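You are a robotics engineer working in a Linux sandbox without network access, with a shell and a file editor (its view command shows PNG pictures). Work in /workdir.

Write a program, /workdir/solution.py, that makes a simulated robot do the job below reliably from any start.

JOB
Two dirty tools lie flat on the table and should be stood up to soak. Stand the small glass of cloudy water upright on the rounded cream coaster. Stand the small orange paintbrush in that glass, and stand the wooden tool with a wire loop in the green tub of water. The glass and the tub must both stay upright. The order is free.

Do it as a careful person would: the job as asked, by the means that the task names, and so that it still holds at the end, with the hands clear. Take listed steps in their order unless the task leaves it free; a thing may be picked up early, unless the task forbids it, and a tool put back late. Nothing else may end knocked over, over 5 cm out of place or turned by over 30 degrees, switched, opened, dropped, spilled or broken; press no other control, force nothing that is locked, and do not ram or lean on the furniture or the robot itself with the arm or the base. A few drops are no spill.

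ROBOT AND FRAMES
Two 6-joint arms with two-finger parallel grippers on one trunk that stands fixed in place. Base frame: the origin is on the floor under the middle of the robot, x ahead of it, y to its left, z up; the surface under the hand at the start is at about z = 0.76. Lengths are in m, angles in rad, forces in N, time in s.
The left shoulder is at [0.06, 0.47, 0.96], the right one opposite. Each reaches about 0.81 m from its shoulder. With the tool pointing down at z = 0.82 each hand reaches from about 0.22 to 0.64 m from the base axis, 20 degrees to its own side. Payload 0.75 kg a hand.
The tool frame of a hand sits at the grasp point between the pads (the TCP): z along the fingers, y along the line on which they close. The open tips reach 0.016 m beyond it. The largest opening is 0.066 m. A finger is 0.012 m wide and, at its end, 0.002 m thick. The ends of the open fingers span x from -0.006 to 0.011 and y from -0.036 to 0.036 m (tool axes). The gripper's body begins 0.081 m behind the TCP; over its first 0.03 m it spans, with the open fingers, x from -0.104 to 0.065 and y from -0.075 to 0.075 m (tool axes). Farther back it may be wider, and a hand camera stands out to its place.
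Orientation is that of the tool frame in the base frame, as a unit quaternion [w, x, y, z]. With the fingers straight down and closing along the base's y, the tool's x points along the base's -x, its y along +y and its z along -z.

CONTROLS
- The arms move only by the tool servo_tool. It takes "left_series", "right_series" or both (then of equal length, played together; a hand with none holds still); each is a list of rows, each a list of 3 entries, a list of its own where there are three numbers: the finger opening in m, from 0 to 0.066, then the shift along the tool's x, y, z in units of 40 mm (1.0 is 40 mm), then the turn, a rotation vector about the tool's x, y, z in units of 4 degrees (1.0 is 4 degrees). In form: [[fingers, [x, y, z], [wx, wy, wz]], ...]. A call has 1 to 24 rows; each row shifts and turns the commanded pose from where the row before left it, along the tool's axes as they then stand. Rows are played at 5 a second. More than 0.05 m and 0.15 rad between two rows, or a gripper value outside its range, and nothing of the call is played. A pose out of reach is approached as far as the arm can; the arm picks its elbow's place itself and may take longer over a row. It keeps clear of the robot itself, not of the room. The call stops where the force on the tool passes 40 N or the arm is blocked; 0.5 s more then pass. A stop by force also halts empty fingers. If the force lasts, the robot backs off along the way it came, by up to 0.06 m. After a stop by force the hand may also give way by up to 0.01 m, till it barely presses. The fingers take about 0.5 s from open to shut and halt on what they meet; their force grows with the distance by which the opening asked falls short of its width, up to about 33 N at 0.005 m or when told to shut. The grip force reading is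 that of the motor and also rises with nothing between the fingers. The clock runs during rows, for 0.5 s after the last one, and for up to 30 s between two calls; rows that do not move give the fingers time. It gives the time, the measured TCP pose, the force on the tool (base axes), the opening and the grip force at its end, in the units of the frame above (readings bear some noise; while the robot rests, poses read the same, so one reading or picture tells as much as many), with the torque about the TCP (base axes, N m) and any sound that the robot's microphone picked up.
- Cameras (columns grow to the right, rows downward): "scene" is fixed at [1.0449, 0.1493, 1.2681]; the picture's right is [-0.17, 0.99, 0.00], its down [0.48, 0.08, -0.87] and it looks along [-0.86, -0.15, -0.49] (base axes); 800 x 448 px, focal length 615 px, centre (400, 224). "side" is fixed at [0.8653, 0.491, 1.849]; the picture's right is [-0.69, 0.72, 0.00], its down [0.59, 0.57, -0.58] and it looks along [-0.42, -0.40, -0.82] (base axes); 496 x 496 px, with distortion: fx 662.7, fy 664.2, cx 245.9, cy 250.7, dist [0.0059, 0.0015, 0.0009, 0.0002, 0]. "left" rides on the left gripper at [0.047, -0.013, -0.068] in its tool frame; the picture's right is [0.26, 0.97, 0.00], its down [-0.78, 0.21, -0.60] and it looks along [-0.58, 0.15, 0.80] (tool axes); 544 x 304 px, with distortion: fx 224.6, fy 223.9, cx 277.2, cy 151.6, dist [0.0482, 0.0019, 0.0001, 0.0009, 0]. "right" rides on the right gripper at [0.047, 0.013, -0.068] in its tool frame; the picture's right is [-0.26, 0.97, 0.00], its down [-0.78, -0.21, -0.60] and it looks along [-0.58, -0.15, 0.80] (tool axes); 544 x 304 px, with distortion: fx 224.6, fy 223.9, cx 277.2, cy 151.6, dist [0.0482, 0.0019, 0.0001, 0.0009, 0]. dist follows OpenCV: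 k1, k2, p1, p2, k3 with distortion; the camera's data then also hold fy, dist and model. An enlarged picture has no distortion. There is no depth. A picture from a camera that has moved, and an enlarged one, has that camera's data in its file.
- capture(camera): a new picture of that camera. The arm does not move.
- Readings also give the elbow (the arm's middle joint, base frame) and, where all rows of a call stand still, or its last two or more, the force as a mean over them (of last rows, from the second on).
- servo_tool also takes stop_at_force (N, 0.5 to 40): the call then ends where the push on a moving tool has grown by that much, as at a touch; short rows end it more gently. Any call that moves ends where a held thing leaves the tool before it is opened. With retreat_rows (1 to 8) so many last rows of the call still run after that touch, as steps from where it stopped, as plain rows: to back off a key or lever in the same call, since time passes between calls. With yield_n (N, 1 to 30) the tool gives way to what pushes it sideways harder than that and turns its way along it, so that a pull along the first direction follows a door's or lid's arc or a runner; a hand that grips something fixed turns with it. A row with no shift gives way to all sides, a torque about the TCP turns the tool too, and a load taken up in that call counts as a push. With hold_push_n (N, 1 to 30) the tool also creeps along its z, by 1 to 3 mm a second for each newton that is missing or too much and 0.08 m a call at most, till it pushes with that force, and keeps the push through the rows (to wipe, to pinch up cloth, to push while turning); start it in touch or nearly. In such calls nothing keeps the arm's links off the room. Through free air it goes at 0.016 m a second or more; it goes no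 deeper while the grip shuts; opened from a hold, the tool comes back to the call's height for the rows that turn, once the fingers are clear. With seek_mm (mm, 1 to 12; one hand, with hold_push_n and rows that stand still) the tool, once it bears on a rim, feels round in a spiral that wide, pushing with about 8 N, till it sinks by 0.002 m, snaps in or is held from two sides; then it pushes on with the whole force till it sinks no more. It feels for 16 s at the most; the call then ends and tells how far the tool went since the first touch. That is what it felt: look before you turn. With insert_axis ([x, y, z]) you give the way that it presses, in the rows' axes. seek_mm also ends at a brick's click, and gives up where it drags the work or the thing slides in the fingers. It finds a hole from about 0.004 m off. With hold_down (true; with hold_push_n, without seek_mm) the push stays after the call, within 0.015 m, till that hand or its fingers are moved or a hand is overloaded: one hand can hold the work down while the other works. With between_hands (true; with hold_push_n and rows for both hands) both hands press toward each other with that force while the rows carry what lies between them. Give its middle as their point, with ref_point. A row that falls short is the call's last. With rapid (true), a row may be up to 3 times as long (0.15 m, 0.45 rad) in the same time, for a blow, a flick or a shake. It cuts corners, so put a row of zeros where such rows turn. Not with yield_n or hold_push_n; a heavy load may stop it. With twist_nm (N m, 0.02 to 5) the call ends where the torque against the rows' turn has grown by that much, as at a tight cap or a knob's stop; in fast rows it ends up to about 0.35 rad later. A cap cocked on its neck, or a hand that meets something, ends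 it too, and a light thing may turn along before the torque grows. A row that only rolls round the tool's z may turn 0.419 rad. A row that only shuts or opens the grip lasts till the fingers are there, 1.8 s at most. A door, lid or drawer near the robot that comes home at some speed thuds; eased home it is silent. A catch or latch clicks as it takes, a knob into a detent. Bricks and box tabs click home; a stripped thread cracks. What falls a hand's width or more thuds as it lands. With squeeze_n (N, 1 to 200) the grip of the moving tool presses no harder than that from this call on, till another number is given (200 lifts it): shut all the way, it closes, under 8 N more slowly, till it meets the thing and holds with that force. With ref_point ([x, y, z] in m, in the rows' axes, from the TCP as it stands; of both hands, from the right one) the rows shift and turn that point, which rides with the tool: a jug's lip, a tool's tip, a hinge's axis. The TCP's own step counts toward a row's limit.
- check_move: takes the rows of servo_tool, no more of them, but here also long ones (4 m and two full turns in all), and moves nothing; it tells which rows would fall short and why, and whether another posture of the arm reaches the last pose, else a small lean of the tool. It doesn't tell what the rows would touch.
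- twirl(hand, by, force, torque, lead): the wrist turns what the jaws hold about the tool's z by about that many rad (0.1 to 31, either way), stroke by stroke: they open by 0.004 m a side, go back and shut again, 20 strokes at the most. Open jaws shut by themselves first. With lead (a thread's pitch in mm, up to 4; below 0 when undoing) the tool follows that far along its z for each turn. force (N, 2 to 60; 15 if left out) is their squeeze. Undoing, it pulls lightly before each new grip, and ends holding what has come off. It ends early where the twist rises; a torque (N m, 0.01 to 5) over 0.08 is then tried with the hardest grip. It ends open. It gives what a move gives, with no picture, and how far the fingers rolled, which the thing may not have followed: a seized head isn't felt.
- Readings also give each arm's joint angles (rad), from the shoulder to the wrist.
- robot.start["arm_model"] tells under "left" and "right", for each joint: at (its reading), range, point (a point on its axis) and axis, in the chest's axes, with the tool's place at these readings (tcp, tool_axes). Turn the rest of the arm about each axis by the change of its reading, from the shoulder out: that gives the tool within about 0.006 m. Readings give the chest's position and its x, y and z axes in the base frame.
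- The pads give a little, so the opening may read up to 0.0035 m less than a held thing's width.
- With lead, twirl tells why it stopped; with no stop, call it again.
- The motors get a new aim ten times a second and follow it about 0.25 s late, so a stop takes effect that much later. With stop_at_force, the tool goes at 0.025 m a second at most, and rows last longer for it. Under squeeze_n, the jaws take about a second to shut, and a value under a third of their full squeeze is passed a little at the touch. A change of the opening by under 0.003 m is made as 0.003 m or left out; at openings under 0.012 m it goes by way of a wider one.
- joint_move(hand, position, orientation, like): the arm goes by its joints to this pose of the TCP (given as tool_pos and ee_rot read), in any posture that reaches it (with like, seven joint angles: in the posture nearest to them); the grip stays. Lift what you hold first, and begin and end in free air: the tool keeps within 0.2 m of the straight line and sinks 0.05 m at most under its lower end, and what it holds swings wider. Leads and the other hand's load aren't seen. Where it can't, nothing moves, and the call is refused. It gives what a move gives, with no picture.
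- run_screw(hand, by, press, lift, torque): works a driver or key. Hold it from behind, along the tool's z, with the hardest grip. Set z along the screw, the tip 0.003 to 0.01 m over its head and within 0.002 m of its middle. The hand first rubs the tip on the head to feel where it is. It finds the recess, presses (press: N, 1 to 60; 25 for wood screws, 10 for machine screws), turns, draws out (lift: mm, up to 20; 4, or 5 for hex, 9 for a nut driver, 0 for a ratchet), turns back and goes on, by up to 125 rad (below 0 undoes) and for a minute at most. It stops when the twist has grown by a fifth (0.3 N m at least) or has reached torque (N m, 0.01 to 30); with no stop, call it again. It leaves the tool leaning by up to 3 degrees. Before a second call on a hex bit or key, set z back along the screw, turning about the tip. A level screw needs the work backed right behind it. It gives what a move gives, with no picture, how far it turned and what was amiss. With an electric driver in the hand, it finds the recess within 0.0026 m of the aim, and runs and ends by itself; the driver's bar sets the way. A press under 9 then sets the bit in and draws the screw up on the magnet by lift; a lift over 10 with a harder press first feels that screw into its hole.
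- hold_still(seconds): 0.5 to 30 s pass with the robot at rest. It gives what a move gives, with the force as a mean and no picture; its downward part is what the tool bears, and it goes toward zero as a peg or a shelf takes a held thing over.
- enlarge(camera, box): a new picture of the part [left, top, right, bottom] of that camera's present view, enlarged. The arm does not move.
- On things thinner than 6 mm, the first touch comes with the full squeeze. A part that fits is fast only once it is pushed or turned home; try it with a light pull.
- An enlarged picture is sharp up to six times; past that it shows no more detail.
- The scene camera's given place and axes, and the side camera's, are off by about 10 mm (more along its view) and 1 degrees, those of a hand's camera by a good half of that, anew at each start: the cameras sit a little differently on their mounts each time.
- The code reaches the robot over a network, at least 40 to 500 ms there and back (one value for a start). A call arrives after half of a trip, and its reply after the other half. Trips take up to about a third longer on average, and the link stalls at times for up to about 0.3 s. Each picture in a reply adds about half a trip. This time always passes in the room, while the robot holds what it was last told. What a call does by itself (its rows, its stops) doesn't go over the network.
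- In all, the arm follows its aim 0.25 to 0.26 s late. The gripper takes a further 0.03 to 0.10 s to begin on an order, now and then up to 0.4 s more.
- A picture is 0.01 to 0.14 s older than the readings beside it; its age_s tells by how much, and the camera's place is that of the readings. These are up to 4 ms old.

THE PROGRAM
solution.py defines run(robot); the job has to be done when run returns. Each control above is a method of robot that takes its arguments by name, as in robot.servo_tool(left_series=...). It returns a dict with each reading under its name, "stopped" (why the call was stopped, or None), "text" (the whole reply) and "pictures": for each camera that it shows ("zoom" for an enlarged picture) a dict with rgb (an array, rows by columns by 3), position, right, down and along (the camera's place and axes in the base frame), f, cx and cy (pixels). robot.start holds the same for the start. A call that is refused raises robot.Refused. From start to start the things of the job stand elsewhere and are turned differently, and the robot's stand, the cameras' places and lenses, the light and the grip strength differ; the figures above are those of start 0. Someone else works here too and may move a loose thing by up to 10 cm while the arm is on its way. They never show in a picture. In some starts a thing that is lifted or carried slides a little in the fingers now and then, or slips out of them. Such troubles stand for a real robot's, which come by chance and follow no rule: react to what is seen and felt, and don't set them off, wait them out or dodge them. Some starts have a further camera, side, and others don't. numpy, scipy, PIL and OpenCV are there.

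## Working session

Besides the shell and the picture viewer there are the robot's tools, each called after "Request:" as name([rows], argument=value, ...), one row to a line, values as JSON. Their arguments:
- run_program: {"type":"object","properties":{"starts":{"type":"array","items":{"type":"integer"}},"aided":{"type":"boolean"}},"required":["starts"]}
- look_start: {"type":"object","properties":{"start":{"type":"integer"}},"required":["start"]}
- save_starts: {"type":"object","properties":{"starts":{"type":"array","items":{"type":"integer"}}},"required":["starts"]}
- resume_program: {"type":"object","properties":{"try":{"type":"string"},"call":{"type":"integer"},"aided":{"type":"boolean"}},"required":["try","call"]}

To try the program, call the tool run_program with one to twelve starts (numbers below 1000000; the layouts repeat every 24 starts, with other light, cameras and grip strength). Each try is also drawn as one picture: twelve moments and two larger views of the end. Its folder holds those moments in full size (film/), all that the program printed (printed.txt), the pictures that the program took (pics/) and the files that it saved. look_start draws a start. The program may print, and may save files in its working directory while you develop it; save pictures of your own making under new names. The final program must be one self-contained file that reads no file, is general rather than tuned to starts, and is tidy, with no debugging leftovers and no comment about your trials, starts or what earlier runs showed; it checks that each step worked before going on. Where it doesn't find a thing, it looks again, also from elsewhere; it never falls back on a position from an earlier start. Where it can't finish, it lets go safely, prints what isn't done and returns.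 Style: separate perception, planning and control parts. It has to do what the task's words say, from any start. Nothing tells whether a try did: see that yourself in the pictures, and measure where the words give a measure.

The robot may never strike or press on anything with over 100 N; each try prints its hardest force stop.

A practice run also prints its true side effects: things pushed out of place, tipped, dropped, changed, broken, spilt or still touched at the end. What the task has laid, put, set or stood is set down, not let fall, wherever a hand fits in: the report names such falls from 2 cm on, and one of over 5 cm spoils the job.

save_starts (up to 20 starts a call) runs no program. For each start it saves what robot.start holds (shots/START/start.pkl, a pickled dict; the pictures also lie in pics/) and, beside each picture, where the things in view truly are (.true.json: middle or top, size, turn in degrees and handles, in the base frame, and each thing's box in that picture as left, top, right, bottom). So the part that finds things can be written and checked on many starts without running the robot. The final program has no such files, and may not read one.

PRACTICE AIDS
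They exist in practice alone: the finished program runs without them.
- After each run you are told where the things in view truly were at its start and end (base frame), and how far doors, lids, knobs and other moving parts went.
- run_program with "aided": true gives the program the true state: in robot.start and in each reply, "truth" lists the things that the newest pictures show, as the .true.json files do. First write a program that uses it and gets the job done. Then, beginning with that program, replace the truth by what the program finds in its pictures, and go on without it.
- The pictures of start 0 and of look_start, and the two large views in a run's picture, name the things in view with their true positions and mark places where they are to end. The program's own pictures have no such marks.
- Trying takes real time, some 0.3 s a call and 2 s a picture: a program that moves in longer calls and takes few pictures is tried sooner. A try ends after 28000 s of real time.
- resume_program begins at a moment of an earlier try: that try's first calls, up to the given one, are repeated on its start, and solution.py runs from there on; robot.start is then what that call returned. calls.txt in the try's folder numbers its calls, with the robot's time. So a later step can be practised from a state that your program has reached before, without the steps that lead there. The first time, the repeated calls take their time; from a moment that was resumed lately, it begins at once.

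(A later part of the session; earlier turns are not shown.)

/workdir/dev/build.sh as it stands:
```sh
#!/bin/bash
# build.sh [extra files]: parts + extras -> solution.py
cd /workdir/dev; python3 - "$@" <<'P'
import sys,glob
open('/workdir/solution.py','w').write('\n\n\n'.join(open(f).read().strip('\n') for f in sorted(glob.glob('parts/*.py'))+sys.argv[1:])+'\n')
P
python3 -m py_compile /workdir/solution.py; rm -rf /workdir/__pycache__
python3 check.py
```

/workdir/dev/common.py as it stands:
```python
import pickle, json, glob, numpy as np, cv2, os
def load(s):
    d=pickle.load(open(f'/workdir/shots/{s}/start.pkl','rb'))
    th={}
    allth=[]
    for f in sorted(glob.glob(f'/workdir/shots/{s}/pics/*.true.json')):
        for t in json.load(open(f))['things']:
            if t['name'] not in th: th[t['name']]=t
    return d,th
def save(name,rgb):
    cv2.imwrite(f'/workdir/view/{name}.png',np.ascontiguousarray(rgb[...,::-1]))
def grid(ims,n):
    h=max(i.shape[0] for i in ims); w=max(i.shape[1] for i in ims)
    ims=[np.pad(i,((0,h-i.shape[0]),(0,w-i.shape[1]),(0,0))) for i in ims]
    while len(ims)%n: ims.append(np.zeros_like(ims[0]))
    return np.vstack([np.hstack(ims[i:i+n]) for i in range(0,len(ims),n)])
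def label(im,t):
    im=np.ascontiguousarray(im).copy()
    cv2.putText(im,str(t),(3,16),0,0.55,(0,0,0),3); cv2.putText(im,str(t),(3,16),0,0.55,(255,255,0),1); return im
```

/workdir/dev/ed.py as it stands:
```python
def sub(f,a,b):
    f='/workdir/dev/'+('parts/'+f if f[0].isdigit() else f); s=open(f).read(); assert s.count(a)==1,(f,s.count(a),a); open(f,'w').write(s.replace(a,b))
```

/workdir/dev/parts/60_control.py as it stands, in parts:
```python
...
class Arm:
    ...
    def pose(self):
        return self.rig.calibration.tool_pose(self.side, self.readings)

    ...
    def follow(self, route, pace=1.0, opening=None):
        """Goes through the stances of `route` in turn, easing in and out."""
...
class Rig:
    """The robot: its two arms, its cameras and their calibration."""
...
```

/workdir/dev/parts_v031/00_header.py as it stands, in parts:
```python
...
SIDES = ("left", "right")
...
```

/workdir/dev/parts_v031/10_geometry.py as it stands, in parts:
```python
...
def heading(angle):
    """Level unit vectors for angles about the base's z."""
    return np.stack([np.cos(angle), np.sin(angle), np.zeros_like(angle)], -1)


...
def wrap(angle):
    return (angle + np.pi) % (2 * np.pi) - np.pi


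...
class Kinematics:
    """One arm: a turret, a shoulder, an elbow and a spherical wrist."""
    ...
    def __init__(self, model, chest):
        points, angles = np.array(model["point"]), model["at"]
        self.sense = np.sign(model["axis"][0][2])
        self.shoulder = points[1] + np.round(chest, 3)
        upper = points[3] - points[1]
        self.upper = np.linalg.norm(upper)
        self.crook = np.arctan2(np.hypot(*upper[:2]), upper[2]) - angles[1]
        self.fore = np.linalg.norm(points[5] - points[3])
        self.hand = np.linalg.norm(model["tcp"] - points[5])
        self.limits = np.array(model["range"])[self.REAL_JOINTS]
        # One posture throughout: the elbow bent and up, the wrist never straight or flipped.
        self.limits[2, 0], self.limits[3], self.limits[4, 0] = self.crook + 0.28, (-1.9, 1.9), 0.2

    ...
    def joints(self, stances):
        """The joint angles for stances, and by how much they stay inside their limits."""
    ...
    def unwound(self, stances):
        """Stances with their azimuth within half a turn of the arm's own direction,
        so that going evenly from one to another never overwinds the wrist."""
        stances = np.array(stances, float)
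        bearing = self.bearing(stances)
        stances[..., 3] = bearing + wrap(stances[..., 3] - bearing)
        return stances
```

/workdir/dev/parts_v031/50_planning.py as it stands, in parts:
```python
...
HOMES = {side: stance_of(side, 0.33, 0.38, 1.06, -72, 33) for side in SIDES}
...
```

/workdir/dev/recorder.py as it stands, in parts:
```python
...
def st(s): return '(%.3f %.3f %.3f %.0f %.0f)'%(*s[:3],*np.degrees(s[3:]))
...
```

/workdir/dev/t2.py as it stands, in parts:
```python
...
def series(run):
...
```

```bash
cd /workdir/dev && python3 - <<'E'
from t2 import *
np.set_printoptions(linewidth=200,suppress=True,precision=0)
d=pickle.load(open('/workdir/runs/039_start129/ev.pkl','rb'))
print([(e['n'],e['k']['hand'][0]) for e in d['ev'] if 'position' in e['k']])
for e in series('039_start129'):
    if e['s']=='right' and (len(e['aims'])>8 or e['r']['stopped']) and e['n']>50: print(e['n'],len(e['aims']),'q',(e['q']*100),'lead',wrap(e['aims'][-1]-e['q'])*1e3,'z %.3f'%e['r']['right_tool_pos'][2],(e['r']['stopped'] or '')[:50])
print(e['K'].limits*100)
for e in d['ev']:
    t=[l for l in e['r']['text'].split('\n') if not l.startswith(('left_','right_','chest','time','left joints','right joints'))]
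    if t: print(e['n'],str(t)[:250])
E
grep "MOVE " ../runs/039_start129/notes.txt
```

```text
[(2, 'l'), (5, 'r'), (125, 'r'), (198, 'r'), (270, 'r'), (352, 'r')]
58 23 q [ 93.  32. 130.  22. 164. 111.] lead [  3. -30.  14.   5.   2.   7.] z 1.021 
64 9 q [ 78.  60.  82.   8. 175. 123.] lead [ -2. -32.  14.  -1.   3.   7.] z 1.019 
70 14 q [ 74.  61.  95. -12. 131.  41.] lead [ -3. -83.  38.   3. -15.  -4.] z 0.984 
74 14 q [ 66.  59. 100.  14. 134. -58.] lead [ -0. -37.  19.   4.  -1.  -3.] z 0.978 
75 14 q [  65.   63.   91.   20.  157. -144.] lead [ -2. -34.  16.   6.   8. -10.] z 0.979 
81 16 q [  80.   40.  124.  -21.  134. -223.] lead [  1. -79.  39.  -3. -15.  -4.] z 0.998 
87 22 q [104.  46. 117.  -6. 164. -44.] lead [  4. -78.  36.   3.  -9.  12.] z 0.988 
93 13 q [ 66. -10. 204.  21.  74. -42.] lead [ -1. -60.  28.   1.  -4.   4.] z 0.978 
101 13 q [  -5.  -42.  208.   56.  134. -140.] lead [ -8. -48.  14.  11.   6. -10.] z 1.065 
103 21 q [ 53.  78. 106.  -3. 120. -84.] lead [  1. -35.  17.   0.   2.  -1.] z 0.855 
120 7 q [ 53.  81. 109.  -2. 114. -84.] lead [ -2. -78.  19.  -2.   1.   4.] z 0.830 stopped in row 7 (right hand): the held thing left
122 9 q [ 52.  75. 100.  -3. 130. -84.] lead [ -2. -61.   8.  -1. -11.   7.] z 0.885 
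123 19 q [  -2.  -45.  208.   49.  131. -140.] lead [  2. -37.  40.  11. -26. -14.] z 1.067 
150 21 q [ 53.  77. 106.  -2. 120. -84.] lead [  1. -30.  11.  -2.   3.   4.] z 0.856 
162 9 q [ 53.  87. 109.  -3. 108. -85.] lead [  2. -35.  30.   3.  -7.  -4.] z 0.794 
167 9 q [ 53.  82. 106.  -3. 114. -85.] lead [ -1. -85.  19.   3.  -0.   2.] z 0.831 
175 23 q [ 88.  70. 131.  -6. 104. -48.] lead [  3. -78.  26.  -0.  -7.   1.] z 0.822 
182 13 q [106.  68. 137.  -3.  92. -32.] lead [  3. -80.  28.   2.  -6.   6.] z 0.818 
195 11 q [106.  61. 142.  -4.  96. -31.] lead [ -3. -77.  28.   2.   1.  -3.] z 0.845 
196 22 q [  -2.  -44.  208.   49.  128. -142.] lead [  4. -51.  13.   6.   2.   5.] z 1.063 
219 18 q [ 38.  42. 178.   4.  78. -76.] lead [  5. -31.  17.   0.   2.   5.] z 0.837 
236 10 q [ 39.  48. 179.   4.  74. -75.] lead [ -1. -76.  27.   6.  -2.  -7.] z 0.808 
242 18 q [ 60.  49. 161.  12. 140.  39.] lead [  2. -32.  14.   8.   8.   4.] z 0.859 
243 18 q [ 78.  67. 138. 103. 128. 114.] lead [  2. -35.  19.  13.  -6.   3.] z 0.905 
253 16 q [ 77.  80. 141. 108. 119. 102.] lead [ -4. -19.  23.  -7.  -5.  -3.] z 0.832 
266 10 q [ 67.  74. 137. 100. 130. 104.] lead [ -3. -74.  13.   1.   7.   5.] z 0.867 
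267 19 q [ 46.   9. 198.  -2. 123.  20.] lead [ -2. -61.  30.  -2.  -7.  -2.] z 0.911 
268 19 q [  -1.  -44.  208.   49.  128. -141.] lead [ -1. -51.  13.   8.   2.  -0.] z 1.062 
291 22 q [ 63.   7. 232.   2.  81.  45.] lead [  2. -26.  21.   3.  -8.   5.] z 0.837 
297 9 q [ 62.  18. 237.   3.  66.  44.] lead [  2. -29.  34.   1.  -9.  -1.] z 0.795 
309 8 q [ 62.  26. 237.   3.  59.  44.] lead [  8. -18.  16.  12. -21. -16.] z 0.774 stopped in row 3 (right hand): the force on the to
311 10 q [ 63.  10. 237.   3.  74.  44.] lead [  1. -42.  -7.  -8.  -1.  17.] z 0.818 
321 21 q [ 73.  30. 172.  46.  98. 163.] lead [ -4.  -8. -30.   1.   5.   9.] z 0.914 
322 21 q [ 81.  99.  74.  66.  30. 234.] lead [  -4.   21. -107.  -83.   33.   85.] z 0.951 
329 10 q [ 80. 101.  72.  72.  30. 226.] lead [  -9.   17. -102.  -92.   40.  102.] z 0.949 
333 17 q [ 81. 112.  78. 129.  20. 168.] lead [ -10.   26.  -95. -245.   19.  241.] z 0.863 
347 11 q [ 77.  89. 123. 183.  24. 109.] lead [ -7. -63. -23. -74.  -3.  79.] z 0.856 
348 19 q [ 68.  46. 172.  73. 110. 110.] lead [ -5. -52. -11.  -8.   9.  11.] z 0.870 
349 19 q [ 55.  10. 196.  -3. 133.  15.] lead [ -7. -46.   1.  -4.  -6.  -2.] z 0.917 
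350 19 q [  -3.  -44.  209.   48.  130. -142.] lead [  7. -37.   8.  15. -19.   1.] z 1.059 
[[-305.  305.]
 [-182.  122.]
 [  50.  311.]
 [-190.  190.]
 [  20.  220.]
 [-305.  305.]]
120 ['stopped in row 7 (right hand): the held thing left the tool; the commanded pose is now the measured one']
309 ['stops so far: 1, the hardest at 40 N', 'stopped in row 3 (right hand): the force on the tool passed its limit at 40 N (the readings are from after the stop); the commanded pose is now the measured one']
310 ['stops so far: 1, the hardest at 40 N']
311 ['stops so far: 1, the hardest at 40 N']
321 ['stops so far: 1, the hardest at 40 N']
322 ['stops so far: 1, the hardest at 40 N']
323 ['stops so far: 1, the hardest at 40 N']
329 ['stops so far: 1, the hardest at 40 N']
330 ['stops so far: 1, the hardest at 40 N']
331 ['stops so far: 1, the hardest at 40 N']
332 ['stops so far: 1, the hardest at 40 N']
333 ['stops so far: 1, the hardest at 40 N']
334 ['stops so far: 1, the hardest at 40 N']
335 ['stops so far: 1, the hardest at 40 N']
336 ['stops so far: 1, the hardest at 40 N']
346 ['stops so far: 1, the hardest at 40 N']
347 ['stops so far: 1, the hardest at 40 N']
348 ['stops so far: 1, the hardest at 40 N']
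349 ['stops so far: 1, the hardest at 40 N']
350 ['stops so far: 1, the hardest at 40 N']
351 ['stops so far: 1, the hardest at 40 N']
352 ['stops so far: 1, the hardest at 40 N']
353 ['stops so far: 1, the hardest at 40 N']
[102 108s] MOVE glass right  cost 0.50 (0.544 -0.200 0.797 75 4) grip 0.037
[149 159s] MOVE glass right  cost 0.50 (0.546 -0.201 0.797 75 4) grip 0.037
[218 226s] MOVE paint right  cost 0.97 (0.476 -0.301 0.777 58 8) grip 0.074
[290 299s] MOVE wire  right  cost 2.50 (0.263 -0.315 0.777 4 -8) grip 0.114
```

```bash
cd /workdir/dev && cat > t7.py <<'E'
from lib import *
import pickle,glob
seen={}
for p in sorted(glob.glob('/workdir/runs/*/ev.pkl')):
    n=int(p.split('/')[-2].split('start')[1]); d=pickle.load(open(p,'rb')); st=d['start']
    for s in SIDES:
        K=Kinematics(st['arm_model'][s],st['chest position'])
        err=[np.linalg.norm(K.pose(np.array(e['r'][s+'_joint angles'])[K.REAL_JOINTS])[:3,3]-e['r'][s+'_tool_pos']) for e in d['ev']]
        seen[n,s]=(round(max(err)*1e3,1),round(K.crook,4),round(K.upper,4),round(K.fore,4),round(K.hand,4),K.sense,st['arm_model'][s]['at'][1])
A=np.array(list(seen.values())); print(len(A),np.median(A,0))
for k,v in sorted(seen.items(),key=lambda kv:-kv[1][0])[:8]: print(k,[float(x) for x in v])
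print('lowest start lifts',np.sort(A[:,-1])[:12])
print(pickle.load(open('/workdir/runs/039_start129/ev.pkl','rb'))['start']['arm_model']['right'])
E
python3 t7.py
```

```text
136 [1.1      0.1959   0.3059   0.3      0.1997   0.       0.239635]
(129, 'right') [9.2, 0.2231, 0.3058, 0.3, 0.1998, 1.0, -0.20944]
(153, 'right') [6.4, 0.213, 0.3058, 0.3, 0.1997, 1.0, -0.20455]
(120, 'left') [1.7, 0.196, 0.3058, 0.3, 0.1998, -1.0, 0.24086]
(127, 'right') [1.5, 0.1959, 0.3059, 0.3, 0.1997, 1.0, 0.07645]
(132, 'right') [1.5, 0.1961, 0.3059, 0.3, 0.1997, 1.0, 0.05341]
(154, 'left') [1.5, 0.1961, 0.3058, 0.3, 0.1998, -1.0, 0.21049]
(167, 'right') [1.5, 0.1958, 0.3058, 0.3001, 0.1997, 1.0, 0.24731]
(9, 'right') [1.4, 0.1959, 0.3059, 0.3, 0.1998, 1.0, 0.00855]
lowest start lifts [-0.20944 -0.20455  0.00628  0.00855  0.01501  0.03264  0.03351  0.03979
  0.04171  0.04887  0.05166  0.05341]
{'at': [0.52779, -0.20944, 0.0, 1.76802, -0.00157, 1.59087, 0.525], 'range': [[-3.05433, 3.05433], [-1.81514, 1.22173], [0.0, 0.0], [0.03491, 3.10669], [-3.05433, 3.05433], [-1.8326, 2.19911], [-3.05433, 3.05433]], 'point': [[0.06, -0.47, -0.0481], [0.06, -0.47, 0.0], [0.06, -0.47, 0.0], [0.0564, -0.4721, 0.3058], [0.2292, -0.3714, 0.3083], [0.3156, -0.321, 0.3095], [0.315, -0.3216, 0.2047]], 'axis': [[0.0, 0.0, 1.0], [-0.5036, 0.8639, 0.0], [0.0, 0.0, 0.0], [-0.5036, 0.8639, 0.0], [0.8639, 0.5036, 0.0122], [-0.5036, 0.8639, -0.0016], [-0.006, -0.0053, -1.0]], 'slides': [False, False, False, False, False, False, False], 'tcp': [0.3145, -0.3221, 0.1097], 'tool_axes': [[-1.0, -0.002, 0.0052], [-0.002, 1.0, -0.0053], [-0.0052, -0.0053, -1.0]]}
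```

```bash
cd /workdir/dev && python3 - <<'E'
from ed import sub
sub('10_geometry.py',"np.arctan2(np.hypot(*upper[:2]), upper[2]) - angles[1]","np.arctan2(upper @ heading(self.sense * angles[0]), upper[2]) - angles[1]")
E
python3 t7.py | head -4; df -h /workdir | tail -1; ls ../shots | wc -l
```

```text
136 [1.1      0.1959   0.3059   0.3      0.1997   0.       0.239635]
(120, 'left') [1.7, 0.196, 0.3058, 0.3, 0.1998, -1.0, 0.24086]
(127, 'right') [1.5, 0.1959, 0.3059, 0.3, 0.1997, 1.0, 0.07645]
(132, 'right') [1.5, 0.1961, 0.3059, 0.3, 0.1997, 1.0, 0.05341]
/dev/vda        252G   17G   65G  21% /
45
```

Request:
save_starts(starts=[1000,1001,1002,1003,1004,1005,1006,1007,1008,1009,1010,1011,1012,1013,1014,1015,1016,1017,1018,1019])

```text
shots/1000: start.pkl, pics/000_scene.true.json, pics/000_right.true.json, pics/000_left.true.json, pics/000_side.true.json
shots/1001: start.pkl, pics/000_scene.true.json, pics/000_right.true.json, pics/000_left.true.json, pics/000_side.true.json
shots/1002: start.pkl, pics/000_scene.true.json, pics/000_right.true.json, pics/000_left.true.json, pics/000_side.true.json
shots/1003: start.pkl, pics/000_scene.true.json, pics/000_right.true.json, pics/000_left.true.json, pics/000_side.true.json
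shots/1004: start.pkl, pics/000_scene.true.json, pics/000_right.true.json, pics/000_left.true.json, pics/000_side.true.json
shots/1005: start.pkl, pics/000_scene.true.json, pics/000_right.true.json, pics/000_left.true.json, pics/000_side.true.json
shots/1006: start.pkl, pics/000_scene.true.json, pics/000_right.true.json, pics/000_left.true.json, pics/000_side.true.json
shots/1007: start.pkl, pics/000_scene.true.json, pics/000_right.true.json, pics/000_left.true.json, pics/000_side.true.json
shots/1008: start.pkl, pics/000_scene.true.json, pics/000_right.true.json, pics/000_left.true.json, pics/000_side.true.json
shots/1009: start.pkl, pics/000_scene.true.json, pics/000_right.true.json, pics/000_left.true.json, pics/000_side.true.json
shots/1010: start.pkl, pics/000_scene.true.json, pics/000_right.true.json, pics/000_left.true.json, pics/000_side.true.json
shots/1011: start.pkl, pics/000_scene.true.json, pics/000_right.true.json, pics/000_left.true.json, pics/000_side.true.json
shots/1012: start.pkl, pics/000_scene.true.json, pics/000_right.true.json, pics/000_left.true.json, pics/000_side.true.json
shots/1013: start.pkl, pics/000_scene.true.json, pics/000_right.true.json, pics/000_left.true.json, pics/000_side.true.json
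shots/1014: start.pkl, pics/000_scene.true.json, pics/000_right.true.json, pics/000_left.true.json, pics/000_side.true.json
shots/1015: start.pkl, pics/000_scene.true.json, pics/000_right.true.json, pics/000_left.true.json, pics/000_side.true.json
shots/1016: start.pkl, pics/000_scene.true.json, pics/000_right.true.json, pics/000_left.true.json, pics/000_side.true.json
shots/1017: start.pkl, pics/000_scene.true.json, pics/000_right.true.json, pics/000_left.true.json, pics/000_side.true.json
shots/1018: start.pkl, pics/000_scene.true.json, pics/000_right.true.json, pics/000_left.true.json, pics/000_side.true.json
shots/1019: start.pkl, pics/000_scene.true.json, pics/000_right.true.json, pics/000_left.true.json, pics/000_side.true.json
```

Request:
save_starts(starts=[1020,1021,1022,1023,1024,1025,1026,1027,1028,1029,1030,1031,1032,1033,1034,1035,1036,1037,1038,1039])

```text
shots/1020: start.pkl, pics/000_scene.true.json, pics/000_right.true.json, pics/000_left.true.json, pics/000_side.true.json
shots/1021: start.pkl, pics/000_scene.true.json, pics/000_right.true.json, pics/000_left.true.json, pics/000_side.true.json
shots/1022: start.pkl, pics/000_scene.true.json, pics/000_right.true.json, pics/000_left.true.json, pics/000_side.true.json
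shots/1023: start.pkl, pics/000_scene.true.json, pics/000_right.true.json, pics/000_left.true.json, pics/000_side.true.json
shots/1024: start.pkl, pics/000_scene.true.json, pics/000_right.true.json, pics/000_left.true.json, pics/000_side.true.json
shots/1025: start.pkl, pics/000_scene.true.json, pics/000_right.true.json, pics/000_left.true.json, pics/000_side.true.json
shots/1026: start.pkl, pics/000_scene.true.json, pics/000_right.true.json, pics/000_left.true.json, pics/000_side.true.json
shots/1027: start.pkl, pics/000_scene.true.json, pics/000_right.true.json, pics/000_left.true.json, pics/000_side.true.json
shots/1028: start.pkl, pics/000_scene.true.json, pics/000_right.true.json, pics/000_left.true.json, pics/000_side.true.json
shots/1029: start.pkl, pics/000_scene.true.json, pics/000_right.true.json, pics/000_left.true.json, pics/000_side.true.json
shots/1030: start.pkl, pics/000_scene.true.json, pics/000_right.true.json, pics/000_left.true.json, pics/000_side.true.json
shots/1031: start.pkl, pics/000_scene.true.json, pics/000_right.true.json, pics/000_left.true.json, pics/000_side.true.json
shots/1032: start.pkl, pics/000_scene.true.json, pics/000_right.true.json, pics/000_left.true.json, pics/000_side.true.json
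shots/1033: start.pkl, pics/000_scene.true.json, pics/000_right.true.json, pics/000_left.true.json, pics/000_side.true.json
shots/1034: start.pkl, pics/000_scene.true.json, pics/000_right.true.json, pics/000_left.true.json, pics/000_side.true.json
shots/1035: start.pkl, pics/000_scene.true.json, pics/000_right.true.json, pics/000_left.true.json, pics/000_side.true.json
shots/1036: start.pkl, pics/000_scene.true.json, pics/000_right.true.json, pics/000_left.true.json, pics/000_side.true.json
shots/1037: start.pkl, pics/000_scene.true.json, pics/000_right.true.json, pics/000_left.true.json, pics/000_side.true.json
shots/1038: start.pkl, pics/000_scene.true.json, pics/000_right.true.json, pics/000_left.true.json, pics/000_side.true.json
shots/1039: start.pkl, pics/000_scene.true.json, pics/000_right.true.json, pics/000_left.true.json, pics/000_side.true.json
```

Request:
save_starts(starts=[1040,1041,1042,1043,1044,1045,1046,1047,1048,1049,1050,1051,1052,1053,1054,1055,1056,1057,1058,1059])

```text
shots/1040: start.pkl, pics/000_scene.true.json, pics/000_right.true.json, pics/000_left.true.json, pics/000_side.true.json
shots/1041: start.pkl, pics/000_scene.true.json, pics/000_right.true.json, pics/000_left.true.json, pics/000_side.true.json
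shots/1042: start.pkl, pics/000_scene.true.json, pics/000_right.true.json, pics/000_left.true.json, pics/000_side.true.json
shots/1043: start.pkl, pics/000_scene.true.json, pics/000_right.true.json, pics/000_left.true.json, pics/000_side.true.json
shots/1044: start.pkl, pics/000_scene.true.json, pics/000_right.true.json, pics/000_left.true.json, pics/000_side.true.json
shots/1045: start.pkl, pics/000_scene.true.json, pics/000_right.true.json, pics/000_left.true.json, pics/000_side.true.json
shots/1046: start.pkl, pics/000_scene.true.json, pics/000_right.true.json, pics/000_left.true.json, pics/000_side.true.json
shots/1047: start.pkl, pics/000_scene.true.json, pics/000_right.true.json, pics/000_left.true.json, pics/000_side.true.json
shots/1048: start.pkl, pics/000_scene.true.json, pics/000_right.true.json, pics/000_left.true.json, pics/000_side.true.json
shots/1049: start.pkl, pics/000_scene.true.json, pics/000_right.true.json, pics/000_left.true.json, pics/000_side.true.json
shots/1050: start.pkl, pics/000_scene.true.json, pics/000_right.true.json, pics/000_left.true.json, pics/000_side.true.json
shots/1051: start.pkl, pics/000_scene.true.json, pics/000_right.true.json, pics/000_left.true.json, pics/000_side.true.json
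shots/1052: start.pkl, pics/000_scene.true.json, pics/000_right.true.json, pics/000_left.true.json, pics/000_side.true.json
shots/1053: start.pkl, pics/000_scene.true.json, pics/000_right.true.json, pics/000_left.true.json, pics/000_side.true.json
shots/1054: start.pkl, pics/000_scene.true.json, pics/000_right.true.json, pics/000_left.true.json, pics/000_side.true.json
shots/1055: start.pkl, pics/000_scene.true.json, pics/000_right.true.json, pics/000_left.true.json, pics/000_side.true.json
shots/1056: start.pkl, pics/000_scene.true.json, pics/000_right.true.json, pics/000_left.true.json, pics/000_side.true.json
shots/1057: start.pkl, pics/000_scene.true.json, pics/000_right.true.json, pics/000_left.true.json, pics/000_side.true.json
shots/1058: start.pkl, pics/000_scene.true.json, pics/000_right.true.json, pics/000_left.true.json, pics/000_side.true.json
shots/1059: start.pkl, pics/000_scene.true.json, pics/000_right.true.json, pics/000_left.true.json, pics/000_side.true.json
```

Request:
save_starts(starts=[1060,1061,1062,1063,1064,1065,1066,1067,1068,1069,1070,1071,1072,1073,1074,1075,1076,1077,1078,1079])

```text
shots/1060: start.pkl, pics/000_scene.true.json, pics/000_right.true.json, pics/000_left.true.json, pics/000_side.true.json
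shots/1061: start.pkl, pics/000_scene.true.json, pics/000_right.true.json, pics/000_left.true.json, pics/000_side.true.json
shots/1062: start.pkl, pics/000_scene.true.json, pics/000_right.true.json, pics/000_left.true.json, pics/000_side.true.json
shots/1063: start.pkl, pics/000_scene.true.json, pics/000_right.true.json, pics/000_left.true.json, pics/000_side.true.json
shots/1064: start.pkl, pics/000_scene.true.json, pics/000_right.true.json, pics/000_left.true.json, pics/000_side.true.json
shots/1065: start.pkl, pics/000_scene.true.json, pics/000_right.true.json, pics/000_left.true.json, pics/000_side.true.json
shots/1066: start.pkl, pics/000_scene.true.json, pics/000_right.true.json, pics/000_left.true.json, pics/000_side.true.json
shots/1067: start.pkl, pics/000_scene.true.json, pics/000_right.true.json, pics/000_left.true.json, pics/000_side.true.json
shots/1068: start.pkl, pics/000_scene.true.json, pics/000_right.true.json, pics/000_left.true.json, pics/000_side.true.json
shots/1069: start.pkl, pics/000_scene.true.json, pics/000_right.true.json, pics/000_left.true.json, pics/000_side.true.json
shots/1070: start.pkl, pics/000_scene.true.json, pics/000_right.true.json, pics/000_left.true.json, pics/000_side.true.json
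shots/1071: start.pkl, pics/000_scene.true.json, pics/000_right.true.json, pics/000_left.true.json, pics/000_side.true.json
shots/1072: start.pkl, pics/000_scene.true.json, pics/000_right.true.json, pics/000_left.true.json, pics/000_side.true.json
shots/1073: start.pkl, pics/000_scene.true.json, pics/000_right.true.json, pics/000_left.true.json, pics/000_side.true.json
shots/1074: start.pkl, pics/000_scene.true.json, pics/000_right.true.json, pics/000_left.true.json, pics/000_side.true.json
shots/1075: start.pkl, pics/000_scene.true.json, pics/000_right.true.json, pics/000_left.true.json, pics/000_side.true.json
shots/1076: start.pkl, pics/000_scene.true.json, pics/000_right.true.json, pics/000_left.true.json, pics/000_side.true.json
shots/1077: start.pkl, pics/000_scene.true.json, pics/000_right.true.json, pics/000_left.true.json, pics/000_side.true.json
shots/1078: start.pkl, pics/000_scene.true.json, pics/000_right.true.json, pics/000_left.true.json, pics/000_side.true.json
shots/1079: start.pkl, pics/000_scene.true.json, pics/000_right.true.json, pics/000_left.true.json, pics/000_side.true.json
```

```bash
cd /workdir/dev && cat > t8.py <<'E'
from lib import *
import pickle,glob
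np.set_printoptions(linewidth=200,suppress=True,precision=2)
out=[]
for p in sorted(glob.glob('/workdir/shots/*/start.pkl')):
    n=int(p.split('/')[-2]); st=pickle.load(open(p,'rb')); calls=[]
    class R:
        start=st; Refused=KeyError
    rig=Rig(R())
    for s,arm in rig.arms.items():
        K=arm.kinematics; q0=arm.readings; A=[]
        def send(control,aim,**k):
            rows=k[s+'_series']; assert len(rows)<=24
            A.extend(rows); arm.aim=aim; rig.reply=dict(rig.reply,**{s+'_joint angles':np.insert(aim-(arm.LEAD_UP+arm.LEAD_DOWN)/2,2,0)})
        arm._send=send; s0=arm.stance; err=np.linalg.norm(K.pose(q0)[:3,3]-st[s+'_tool_pos'])
        path=np.linspace(s0,K.unwound(HOMES[s]),30); J,m=K.joints(path)
        arm.follow([HOMES[s]])
        out.append((n,s,err*1e3,K.crook,abs(J[0]-q0).max(),m.min(),abs(np.diff(J,axis=0)).max(),len(A),*q0,*st[s+'_tool_pos'],len(st['pictures'])))
X=np.array([o[2:] for o in out]); print(len(X)); print('err crook ik margin jump rows | q | pos | ncam')
for q in(0,2,50,98,100): print(q,np.percentile(X,q,0))
for o in out:
    if o[9]<-0.05 or o[5]<0.1 or abs(o[15])>0.4: print(o[:2],np.array(o[2:]))
E
python3 t8.py
```

```text
250
err crook ik margin jump rows | q | pos | ncam
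0 [ 0.09  0.2   0.   -0.1   0.04 20.   -0.87 -0.12  0.27 -0.    1.41 -0.88  0.26 -0.75  1.    4.  ]
2 [ 0.14  0.2   0.    0.37  0.07 20.    0.22  0.02  0.95 -0.    1.47  0.22  0.26 -0.36  1.01  4.  ]
50 [ 0.45  0.2   0.01  0.6   0.11 20.    0.9   0.23  1.31  0.    1.61  0.9   0.33 -0.04  1.05  4.  ]
98 [ 0.81  0.2   0.02  0.73  0.12 20.    1.06  0.51  1.58  0.    1.8   1.06  0.38  0.2   1.11  4.  ]
100 [ 1.1   0.2   0.11  0.81  0.25 21.    1.12  0.92  1.79  0.    1.97  1.11  0.45  0.71  1.13  4.  ]
(1005, 'right') [ 0.45  0.2   0.02  0.63  0.04 20.   -0.83  0.04  1.54 -0.    1.59 -0.82  0.31 -0.74  1.05  4.  ]
(1017, 'right') [ 0.47  0.2   0.    0.61  0.07 20.    0.24 -0.1   1.67 -0.    1.59  0.24  0.38 -0.39  1.07  4.  ]
(1041, 'left') [ 0.58  0.2   0.04  0.09  0.17 21.    1.12  0.73  0.52  0.    1.91  1.11  0.29 -0.    1.04  4.  ]
(1044, 'right') [ 0.43  0.2   0.02  0.81  0.04 20.   -0.79  0.05  1.71 -0.    1.41 -0.79  0.31 -0.73  1.    4.  ]
(1054, 'left') [ 0.3   0.2   0.02  0.61  0.04 20.   -0.74  0.04  1.53  0.    1.61 -0.73  0.33  0.71  1.06  4.  ]
(1065, 'right') [ 0.32  0.2   0.    0.73  0.08 20.    0.45 -0.12  1.79 -0.    1.48  0.45  0.35 -0.33  1.03  4.  ]
(272, 'right') [ 0.29  0.2   0.02  0.58  0.05 20.   -0.87  0.04  1.49 -0.    1.65 -0.88  0.29 -0.75  1.07  4.  ]
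(33, 'right') [ 0.45  0.2   0.01  0.64  0.08 20.    0.49 -0.11  1.7  -0.    1.56  0.49  0.35 -0.32  1.06  4.  ]
(36, 'right') [ 0.5   0.2   0.02  0.61  0.04 20.   -0.79  0.04  1.53 -0.    1.61 -0.79  0.32 -0.73  1.06  4.  ]
(9, 'left') [ 0.99  0.2   0.11 -0.1   0.25 21.    1.    0.92  0.27  0.    1.97  1.    0.35  0.01  1.01  4.  ]
```

```bash
cd /workdir/dev && ./build.sh && md5sum ../solution.py && cp ../solution.py final_candidate.py.txt && grep -n -i "truth\|pickle\|open(\|note(" ../solution.py; awk 'length>120' ../solution.py | wc -l; diff final_257f20eb.py.txt ../solution.py | grep '^[<>]' | cut -c1-125 | head -70
```

```text
16e2f560032efd52fa2e364f73ce4937  ../solution.py
0
<         self.crook = np.arctan2(np.hypot(*upper[:2]), upper[2]) - angles[1]
>         self.crook = np.arctan2(upper @ heading(self.sense * angles[0]), upper[2]) - angles[1]
<     # How far a joint's aim must lead it to move it toward larger or smaller angles.
<     LEAD_UP = np.array([0.002, 0.009, 0.007, 0.003, 0.002, 0.004])
<     LEAD_DOWN = np.array([-0.001, -0.020, -0.007, -0.005, -0.007, -0.002])
>     # How far a joint's aim must lead it, against friction and weight, to move it toward larger or smaller angles.
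>     LEAD_UP = np.array([0.003, -0.004, 0.002, 0.004, 0.003, 0.006])
>     LEAD_DOWN = np.array([-0.003, -0.041, -0.014, -0.005, -0.006, -0.003])
>     SPARE_LEAD = (LEAD_UP - LEAD_DOWN) / 3 + 0.01
<         self.aim = self.readings
>         self.aim = self.slack
>     def slack(self):
>         """The aim at which the joints pull neither way."""
>         return self.readings + (self.LEAD_UP + self.LEAD_DOWN) / 2
> 
>     @property
<         slack = self.readings + (self.LEAD_UP + self.LEAD_DOWN) / 2
<         self._play([self.aim + share * (slack - self.aim)])
>         self._play([self.aim + share * (self.slack - self.aim)])
> 
>     def anchor(self):
>         """Gives the arm its aim as an absolute pose, in free air. Rows only add to the
>         aim, and at the start or after a stop it is not exactly known."""
>         pose = self.kinematics.pose(self.aim)
>         orientation = np.roll(Rotation.from_matrix(pose[:3, :3]).as_quat(), 1)
>         with suppress(Setback):
>             self._send("joint_move", self.aim, hand=self.side, position=pose[:3, 3].tolist(),
>                        orientation=orientation.tolist(), like=self.rig.reply[f"{self.side}_joint angles"])
<             lead = np.clip(lead, 2 * self.LEAD_DOWN - 0.01, 2 * self.LEAD_UP + 0.01)
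>             lead = np.clip(lead, self.LEAD_DOWN - self.SPARE_LEAD, self.LEAD_UP + self.SPARE_LEAD)
>     def _rows(self, start, end, opening):
>         """The row from one aim to the next, or several where that is too far for one."""
>         step = pose_change(np.eye(4), np.linalg.inv(self.kinematics.pose(start)) @ self.kinematics.pose(end))
>         if np.linalg.norm(step[:3]) > 0.04 or np.linalg.norm(step[3:]) > 0.12:
>             middle = (start + end) / 2
>             return self._rows(start, middle, opening) + self._rows(middle, end, opening)
>         return [[float(opening), (step[:3] / 0.04).tolist(), (np.degrees(step[3:]) / 4).tolist()]]
> 
<         rows, before = [], self.kinematics.pose(self.aim)
<         for aim, opening in zip(aims, openings):
<             after = self.kinematics.pose(aim)
<             step = pose_change(np.eye(4), np.linalg.inv(before) @ after)
<             rows.append([float(opening), (step[:3] / 0.04).tolist(), (np.degrees(step[3:]) / 4).tolist()])
<             before = after
<         reply = self.rig.reply = self.rig.call("servo_tool", **{f"{self.side}_series": rows})
<         self.aim = self.readings if reply["stopped"] else aims[-1]
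>         rows = [row for leg in zip([self.aim, *aims], aims, openings) for row in self._rows(*leg)]
>         for first in range(0, len(rows), self.ROWS_PER_CALL):
>             self._send("servo_tool", aims[-1], **{f"{self.side}_series": rows[first:first + self.ROWS_PER_CALL]})
> 
>     def _send(self, control, aim, **arguments):
>         reply = self.rig.reply = self.rig.call(control, **arguments)
>         self.aim = self.slack if reply["stopped"] else aim
>             arm.anchor()
>         arm.anchor()
```

Request:
run_program(starts=[1005,1044,1054,1041,1017,1065,276,277,278,279,280,281])

```text
start 1005: the program ran to its end; ended at 460 s after 438 calls; force stops 0; side effects: none; picture: runs/044_start1005/film.png
truly, at the start (base frame, m): small glass middle [0.567, -0.096, 0.785], turned -133.0 degrees; round clay coaster middle [0.306, 0.066, 0.764], turned 93.0 degrees; small paintbrush middle [0.436, -0.059, 0.762], turned 50.0 degrees; wire loop tool middle [0.338, -0.173, 0.766], turned 129.0 degrees; clay reclaim tub middle [0.552, 0.15, 0.793], turned 120.0 degrees; clear plastic film middle [0.388, 0.201, 0.773], its own corners [[0.304, 0.271, 0.76], [0.291, 0.151, 0.76], [0.472, 0.131, 0.76], [0.486, 0.248, 0.76]], 99% lying open; clear parts tray middle [0.386, 0.195, 0.769], turned -90.0 degrees; instruction leaflet middle [0.377, 0.189, 0.76], its own corners [[0.288, 0.247, 0.76], [0.308, 0.109, 0.76], [0.466, 0.132, 0.76], [0.446, 0.27, 0.76]], 100% lying open; used paper towel middle [0.344, 0.397, 0.765], its own corners [[0.296, 0.428, 0.763], [0.341, 0.34, 0.765], [0.392, 0.366, 0.763], [0.347, 0.454, 0.764]], 100% lying open; used paper towel middle [0.334, 0.421, 0.77], its own corners [[0.289, 0.483, 0.769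], [0.352, 0.345, 0.768], [0.379, 0.359, 0.771], [0.316, 0.497, 0.771]], 90% lying open; lid middle [0.672, 0.209, 0.88], turned -96.0 degrees; vitamin bottle middle [0.672, 0.209, 0.823], turned -96.0 degrees; wheel speed dial middle [0.412, 0.481, 0.799], turned to 0.0 degrees (shut 0.0, open 180.0); vase shaping guide middle [0.366, 0.467, 0.767], turned -90.0 degrees; cardboard box middle [0.426, 0.486, 0.801], turned -71.0 degrees; bowl shaping guide middle [0.381, 0.482, 0.767], turned -90.0 degrees
truly, at the end (base frame, m): small glass middle [0.31, 0.065, 0.793], turned -133.0 degrees; round clay coaster middle [0.306, 0.066, 0.764], turned 93.0 degrees; small paintbrush middle [0.304, 0.074, 0.81], turned -55.0 degrees; wire loop tool middle [0.557, 0.13, 0.815], turned 103.0 degrees; clay reclaim tub middle [0.552, 0.15, 0.793], turned 120.0 degrees; wheel head middle [0.408, 0.546, 0.841], turned -90.0 degrees; wheel speed dial middle [0.412, 0.481, 0.799], turned to 0.0 degrees (shut 0.0, open 180.0); used paper towel middle [0.334, 0.421, 0.77], its own corners [[0.289, 0.483, 0.769], [0.352, 0.345, 0.768], [0.379, 0.359, 0.771], [0.316, 0.497, 0.771]], 90% lying open; used paper towel middle [0.344, 0.397, 0.765], its own corners [[0.296, 0.428, 0.763], [0.341, 0.34, 0.765], [0.392, 0.366, 0.763], [0.347, 0.454, 0.764]], 100% lying open; splash pan middle [0.408, 0.546, 0.827], turned -79.0 degrees; cardboard box middle [0.426, 0.486, 0.801], turned -71.0 degrees; vase shaping guide middle [0.366, 0.467, 0.767], turned -90.0 degrees; bowl shaping guide middle [0.381, 0.482, 0.767], turned -90.0 degrees; mini pottery wheel middle [0.408, 0.546, 0.796], turned -79.0 degrees; smeared foil scrap middle [0.291, 0.529, 0.764], its own corners [[0.269, 0.557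, 0.763], [0.275, 0.497, 0.763], [0.313, 0.501, 0.763], [0.307, 0.561, 0.763]], 100% lying open; clay comb middle [0.34, 0.544, 0.764], turned -90.0 degrees
truly, parts that move: wheel speed dial turns from 0 (shut) to 180 (open) degrees: 0 at the start, 0 to 0 on the way, 0 at the end; wheel spindle turns from 0 (shut) to 360 (open) degrees: -0 at the start, -0 to -0 on the way, -0 at the end
Trying again: the paintbrush is not where it was.

start 1044: the program ran to its end; ended at 378 s after 323 calls; force stops 0; side effects: none; picture: runs/044_start1044/film.png
truly, at the start (base frame, m): small glass middle [0.587, -0.118, 0.785], turned -62.0 degrees; round clay coaster middle [0.418, 0.069, 0.764], turned 150.0 degrees; small paintbrush middle [0.46, -0.045, 0.762], turned -81.0 degrees; wire loop tool middle [0.311, -0.036, 0.766], turned -163.0 degrees; clay reclaim tub middle [0.638, 0.101, 0.793], turned 91.0 degrees; clear plastic film middle [0.388, 0.201, 0.773], its own corners [[0.304, 0.271, 0.76], [0.291, 0.151, 0.76], [0.472, 0.131, 0.76], [0.486, 0.248, 0.76]], 99% lying open; clear parts tray middle [0.386, 0.195, 0.769], turned -90.0 degrees; instruction leaflet middle [0.377, 0.189, 0.76], its own corners [[0.288, 0.247, 0.76], [0.308, 0.109, 0.76], [0.466, 0.132, 0.76], [0.446, 0.27, 0.76]], 100% lying open; used paper towel middle [0.344, 0.397, 0.765], its own corners [[0.296, 0.427, 0.763], [0.342, 0.34, 0.765], [0.392, 0.366, 0.763], [0.347, 0.454, 0.764]], 100% lying open; lid middle [0.672, 0.209, 0.88], turned -96.0 degrees; used paper towel middle [0.335, 0.421, 0.77], its own corners [[0.29, 0.483, 0.769], [0.352, 0.345, 0.768], [0.379, 0.359, 0.771], [0.317, 0.497, 0.771]], 90% lying open; vitamin bottle middle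 [0.672, 0.209, 0.823], turned -96.0 degrees; wheel speed dial middle [0.412, 0.481, 0.799], turned to 0.0 degrees (shut 0.0, open 180.0); vase shaping guide middle [0.366, 0.467, 0.767], turned -90.0 degrees; cardboard box middle [0.426, 0.486, 0.801], turned -71.0 degrees; bowl shaping guide middle [0.381, 0.481, 0.767], turned -90.0 degrees
truly, at the end (base frame, m): small glass middle [0.42, 0.069, 0.793], turned -46.0 degrees; round clay coaster middle [0.418, 0.069, 0.764], turned 150.0 degrees; small paintbrush middle [0.429, 0.074, 0.81], turned -155.0 degrees; wire loop tool middle [0.657, 0.098, 0.814], turned 177.0 degrees; clay reclaim tub middle [0.637, 0.101, 0.793], turned 91.0 degrees; wheel head middle [0.408, 0.546, 0.841], turned -90.0 degrees; wheel speed dial middle [0.412, 0.481, 0.799], turned to 0.0 degrees (shut 0.0, open 180.0); wheel spindle middle [0.408, 0.546, 0.832], turned to -0.0 degrees (shut 0.0, open 360.0); used paper towel middle [0.335, 0.421, 0.77], its own corners [[0.29, 0.483, 0.769], [0.352, 0.345, 0.768], [0.379, 0.359, 0.771], [0.317, 0.497, 0.771]], 90% lying open; splash pan middle [0.408, 0.546, 0.827], turned -79.0 degrees; used paper towel middle [0.344, 0.397, 0.765], its own corners [[0.296, 0.427, 0.763], [0.342, 0.34, 0.765], [0.392, 0.366, 0.763], [0.347, 0.454, 0.764]], 100% lying open; cardboard box middle [0.426, 0.486, 0.801], turned -71.0 degrees; vase shaping guide middle [0.366, 0.467, 0.767], turned -90.0 degrees; bowl shaping guide middle [0.381, 0.481, 0.767], turned -90.0 degrees; mini pottery wheel middle [0.408, 0.546, 0.796], turned -79.0 degrees; smeared foil scrap middle [0.291, 0.529, 0.764], its own corners [[0.269, 0.557, 0.763], [0.275, 0.497, 0.763], [0.313, 0.501, 0.763], [0.307, 0.561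, 0.763]], 100% lying open
truly, parts that move: wheel speed dial turns from 0 (shut) to 180 (open) degrees: 0 at the start, 0 to 0 on the way, 0 at the end; wheel spindle turns from 0 (shut) to 360 (open) degrees: -0 at the start, -0 to -0 on the way, -0 at the end; tea light carton lid turns from 0 (shut) to 170 (open) degrees: -0 at the start, -0 to -0 on the way, -0 at the end

start 1054: the program ran to its end; ended at 487 s after 413 calls; force stops 0; side effects: none; picture: runs/044_start1054/film.png
truly, at the start (base frame, m): small glass middle [0.588, 0.046, 0.785], turned -90.0 degrees; round clay coaster middle [0.25, -0.044, 0.764], turned -165.0 degrees; small paintbrush middle [0.465, -0.051, 0.762], turned -22.0 degrees; wire loop tool middle [0.343, -0.116, 0.766], turned 99.0 degrees; clay reclaim tub middle [0.493, 0.099, 0.793], turned -58.0 degrees; power station handle middle [0.442, 0.87, 0.964], turned to 80.0 degrees (shut 0.0, open 90.0); power station light key middle [0.343, 0.816, 0.867], slid to -0.0 (shut 0.0, open 0.002); orange paint pot lid middle [0.389, 0.886, 0.927], turned to -0.0 degrees (shut 0.0, open 150.0); orange paint pot middle [0.389, 0.885, 0.917], turned -90.0 degrees; power station AC key middle [0.345, 0.842, 0.867], slid to -0.0 (shut 0.0, open 0.002); power station USB key middle [0.346, 0.868, 0.867], slid to -0.0 (shut 0.0, open 0.002); wheel head middle [0.358, 0.596, 0.841], turned -90.0 degrees; blue paint pot middle [0.421, 0.896, 0.917], turned -90.0 degrees; power station power key middle [0.348, 0.894, 0.867], slid to -0.0 (shut 0.0, open 0.002); splash pan middle [0.358, 0.596, 0.827], turned -79.0 degrees; yellow paint pot lid middle [0.453, 0.906, 0.927], turned to -0.0 degrees (shut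 0.0, open 150.0)
truly, at the end (base frame, m): small glass middle [0.253, -0.046, 0.793], turned -150.0 degrees; round clay coaster middle [0.25, -0.044, 0.764], turned -164.0 degrees; small paintbrush middle [0.245, -0.041, 0.81], turned -27.0 degrees; wire loop tool middle [0.494, 0.08, 0.813], turned 89.0 degrees; clay reclaim tub middle [0.493, 0.099, 0.793], turned -58.0 degrees; wheel speed dial middle [0.362, 0.531, 0.799], turned to 0.0 degrees (shut 0.0, open 180.0); wheel head middle [0.358, 0.596, 0.841], turned -90.0 degrees; used paper towel middle [0.294, 0.447, 0.765], its own corners [[0.246, 0.478, 0.763], [0.291, 0.39, 0.765], [0.342, 0.416, 0.763], [0.297, 0.504, 0.764]], 100% lying open; used paper towel middle [0.284, 0.471, 0.77], its own corners [[0.239, 0.533, 0.769], [0.302, 0.395, 0.768], [0.329, 0.409, 0.771], [0.266, 0.547, 0.771]], 90% lying open; cardboard box middle [0.376, 0.536, 0.801], turned -71.0 degrees; clear plastic film middle [0.338, 0.251, 0.773], its own corners [[0.254, 0.321, 0.76], [0.241, 0.201, 0.76], [0.422, 0.181, 0.76], [0.436, 0.298, 0.76]], 99% lying open; clay mould tube middle [0.471, 0.445, 0.784], turned -90.0 degrees; splash pan middle [0.358, 0.596, 0.827], turned -79.0 degrees; vase shaping guide middle [0.316, 0.517, 0.767], turned -90.0 degrees; clear parts tray middle [0.336, 0.245, 0.769], turned -90.0 degrees; bowl shaping guide middle [0.331, 0.532, 0.767], turned -90.0 degrees
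truly, parts that move: power station handle turns from 0 (shut) to 90 (open) degrees: 80 at the start, 80 to 80 on the way, 80 at the end; power station light key slides from 0 (shut) to 2 (open) mm: -0 at the start, -0 to -0 on the way, -0 at the end; orange paint pot lid turns from 0 (shut) to 150 (open) degrees: -0 at the start, -0 to -0 on the way, -0 at the end; power station AC key slides from 0 (shut) to 2 (open) mm: -0 at the start, -0 to -0 on the way, -0 at the end; power station USB key slides from 0 (shut) to 2 (open) mm: -0 at the start, -0 to -0 on the way, -0 at the end; power station power key slides from 0 (shut) to 2 (open) mm: -0 at the start, -0 to -0 on the way, -0 at the end; yellow paint pot lid turns from 0 (shut) to 150 (open) degrees: -0 at the start, -0 to -0 on the way, -0 at the end; wheel speed dial turns from 0 (shut) to 180 (open) degrees: 0 at the start, 0 to 0 on the way, 0 at the end
Trying again: the paintbrush is not where it was.

start 1041: the program ran to its end; ended at 504 s after 396 calls; force stops 1, the hardest at 40 N; side effects: none; picture: runs/044_start1041/film.png
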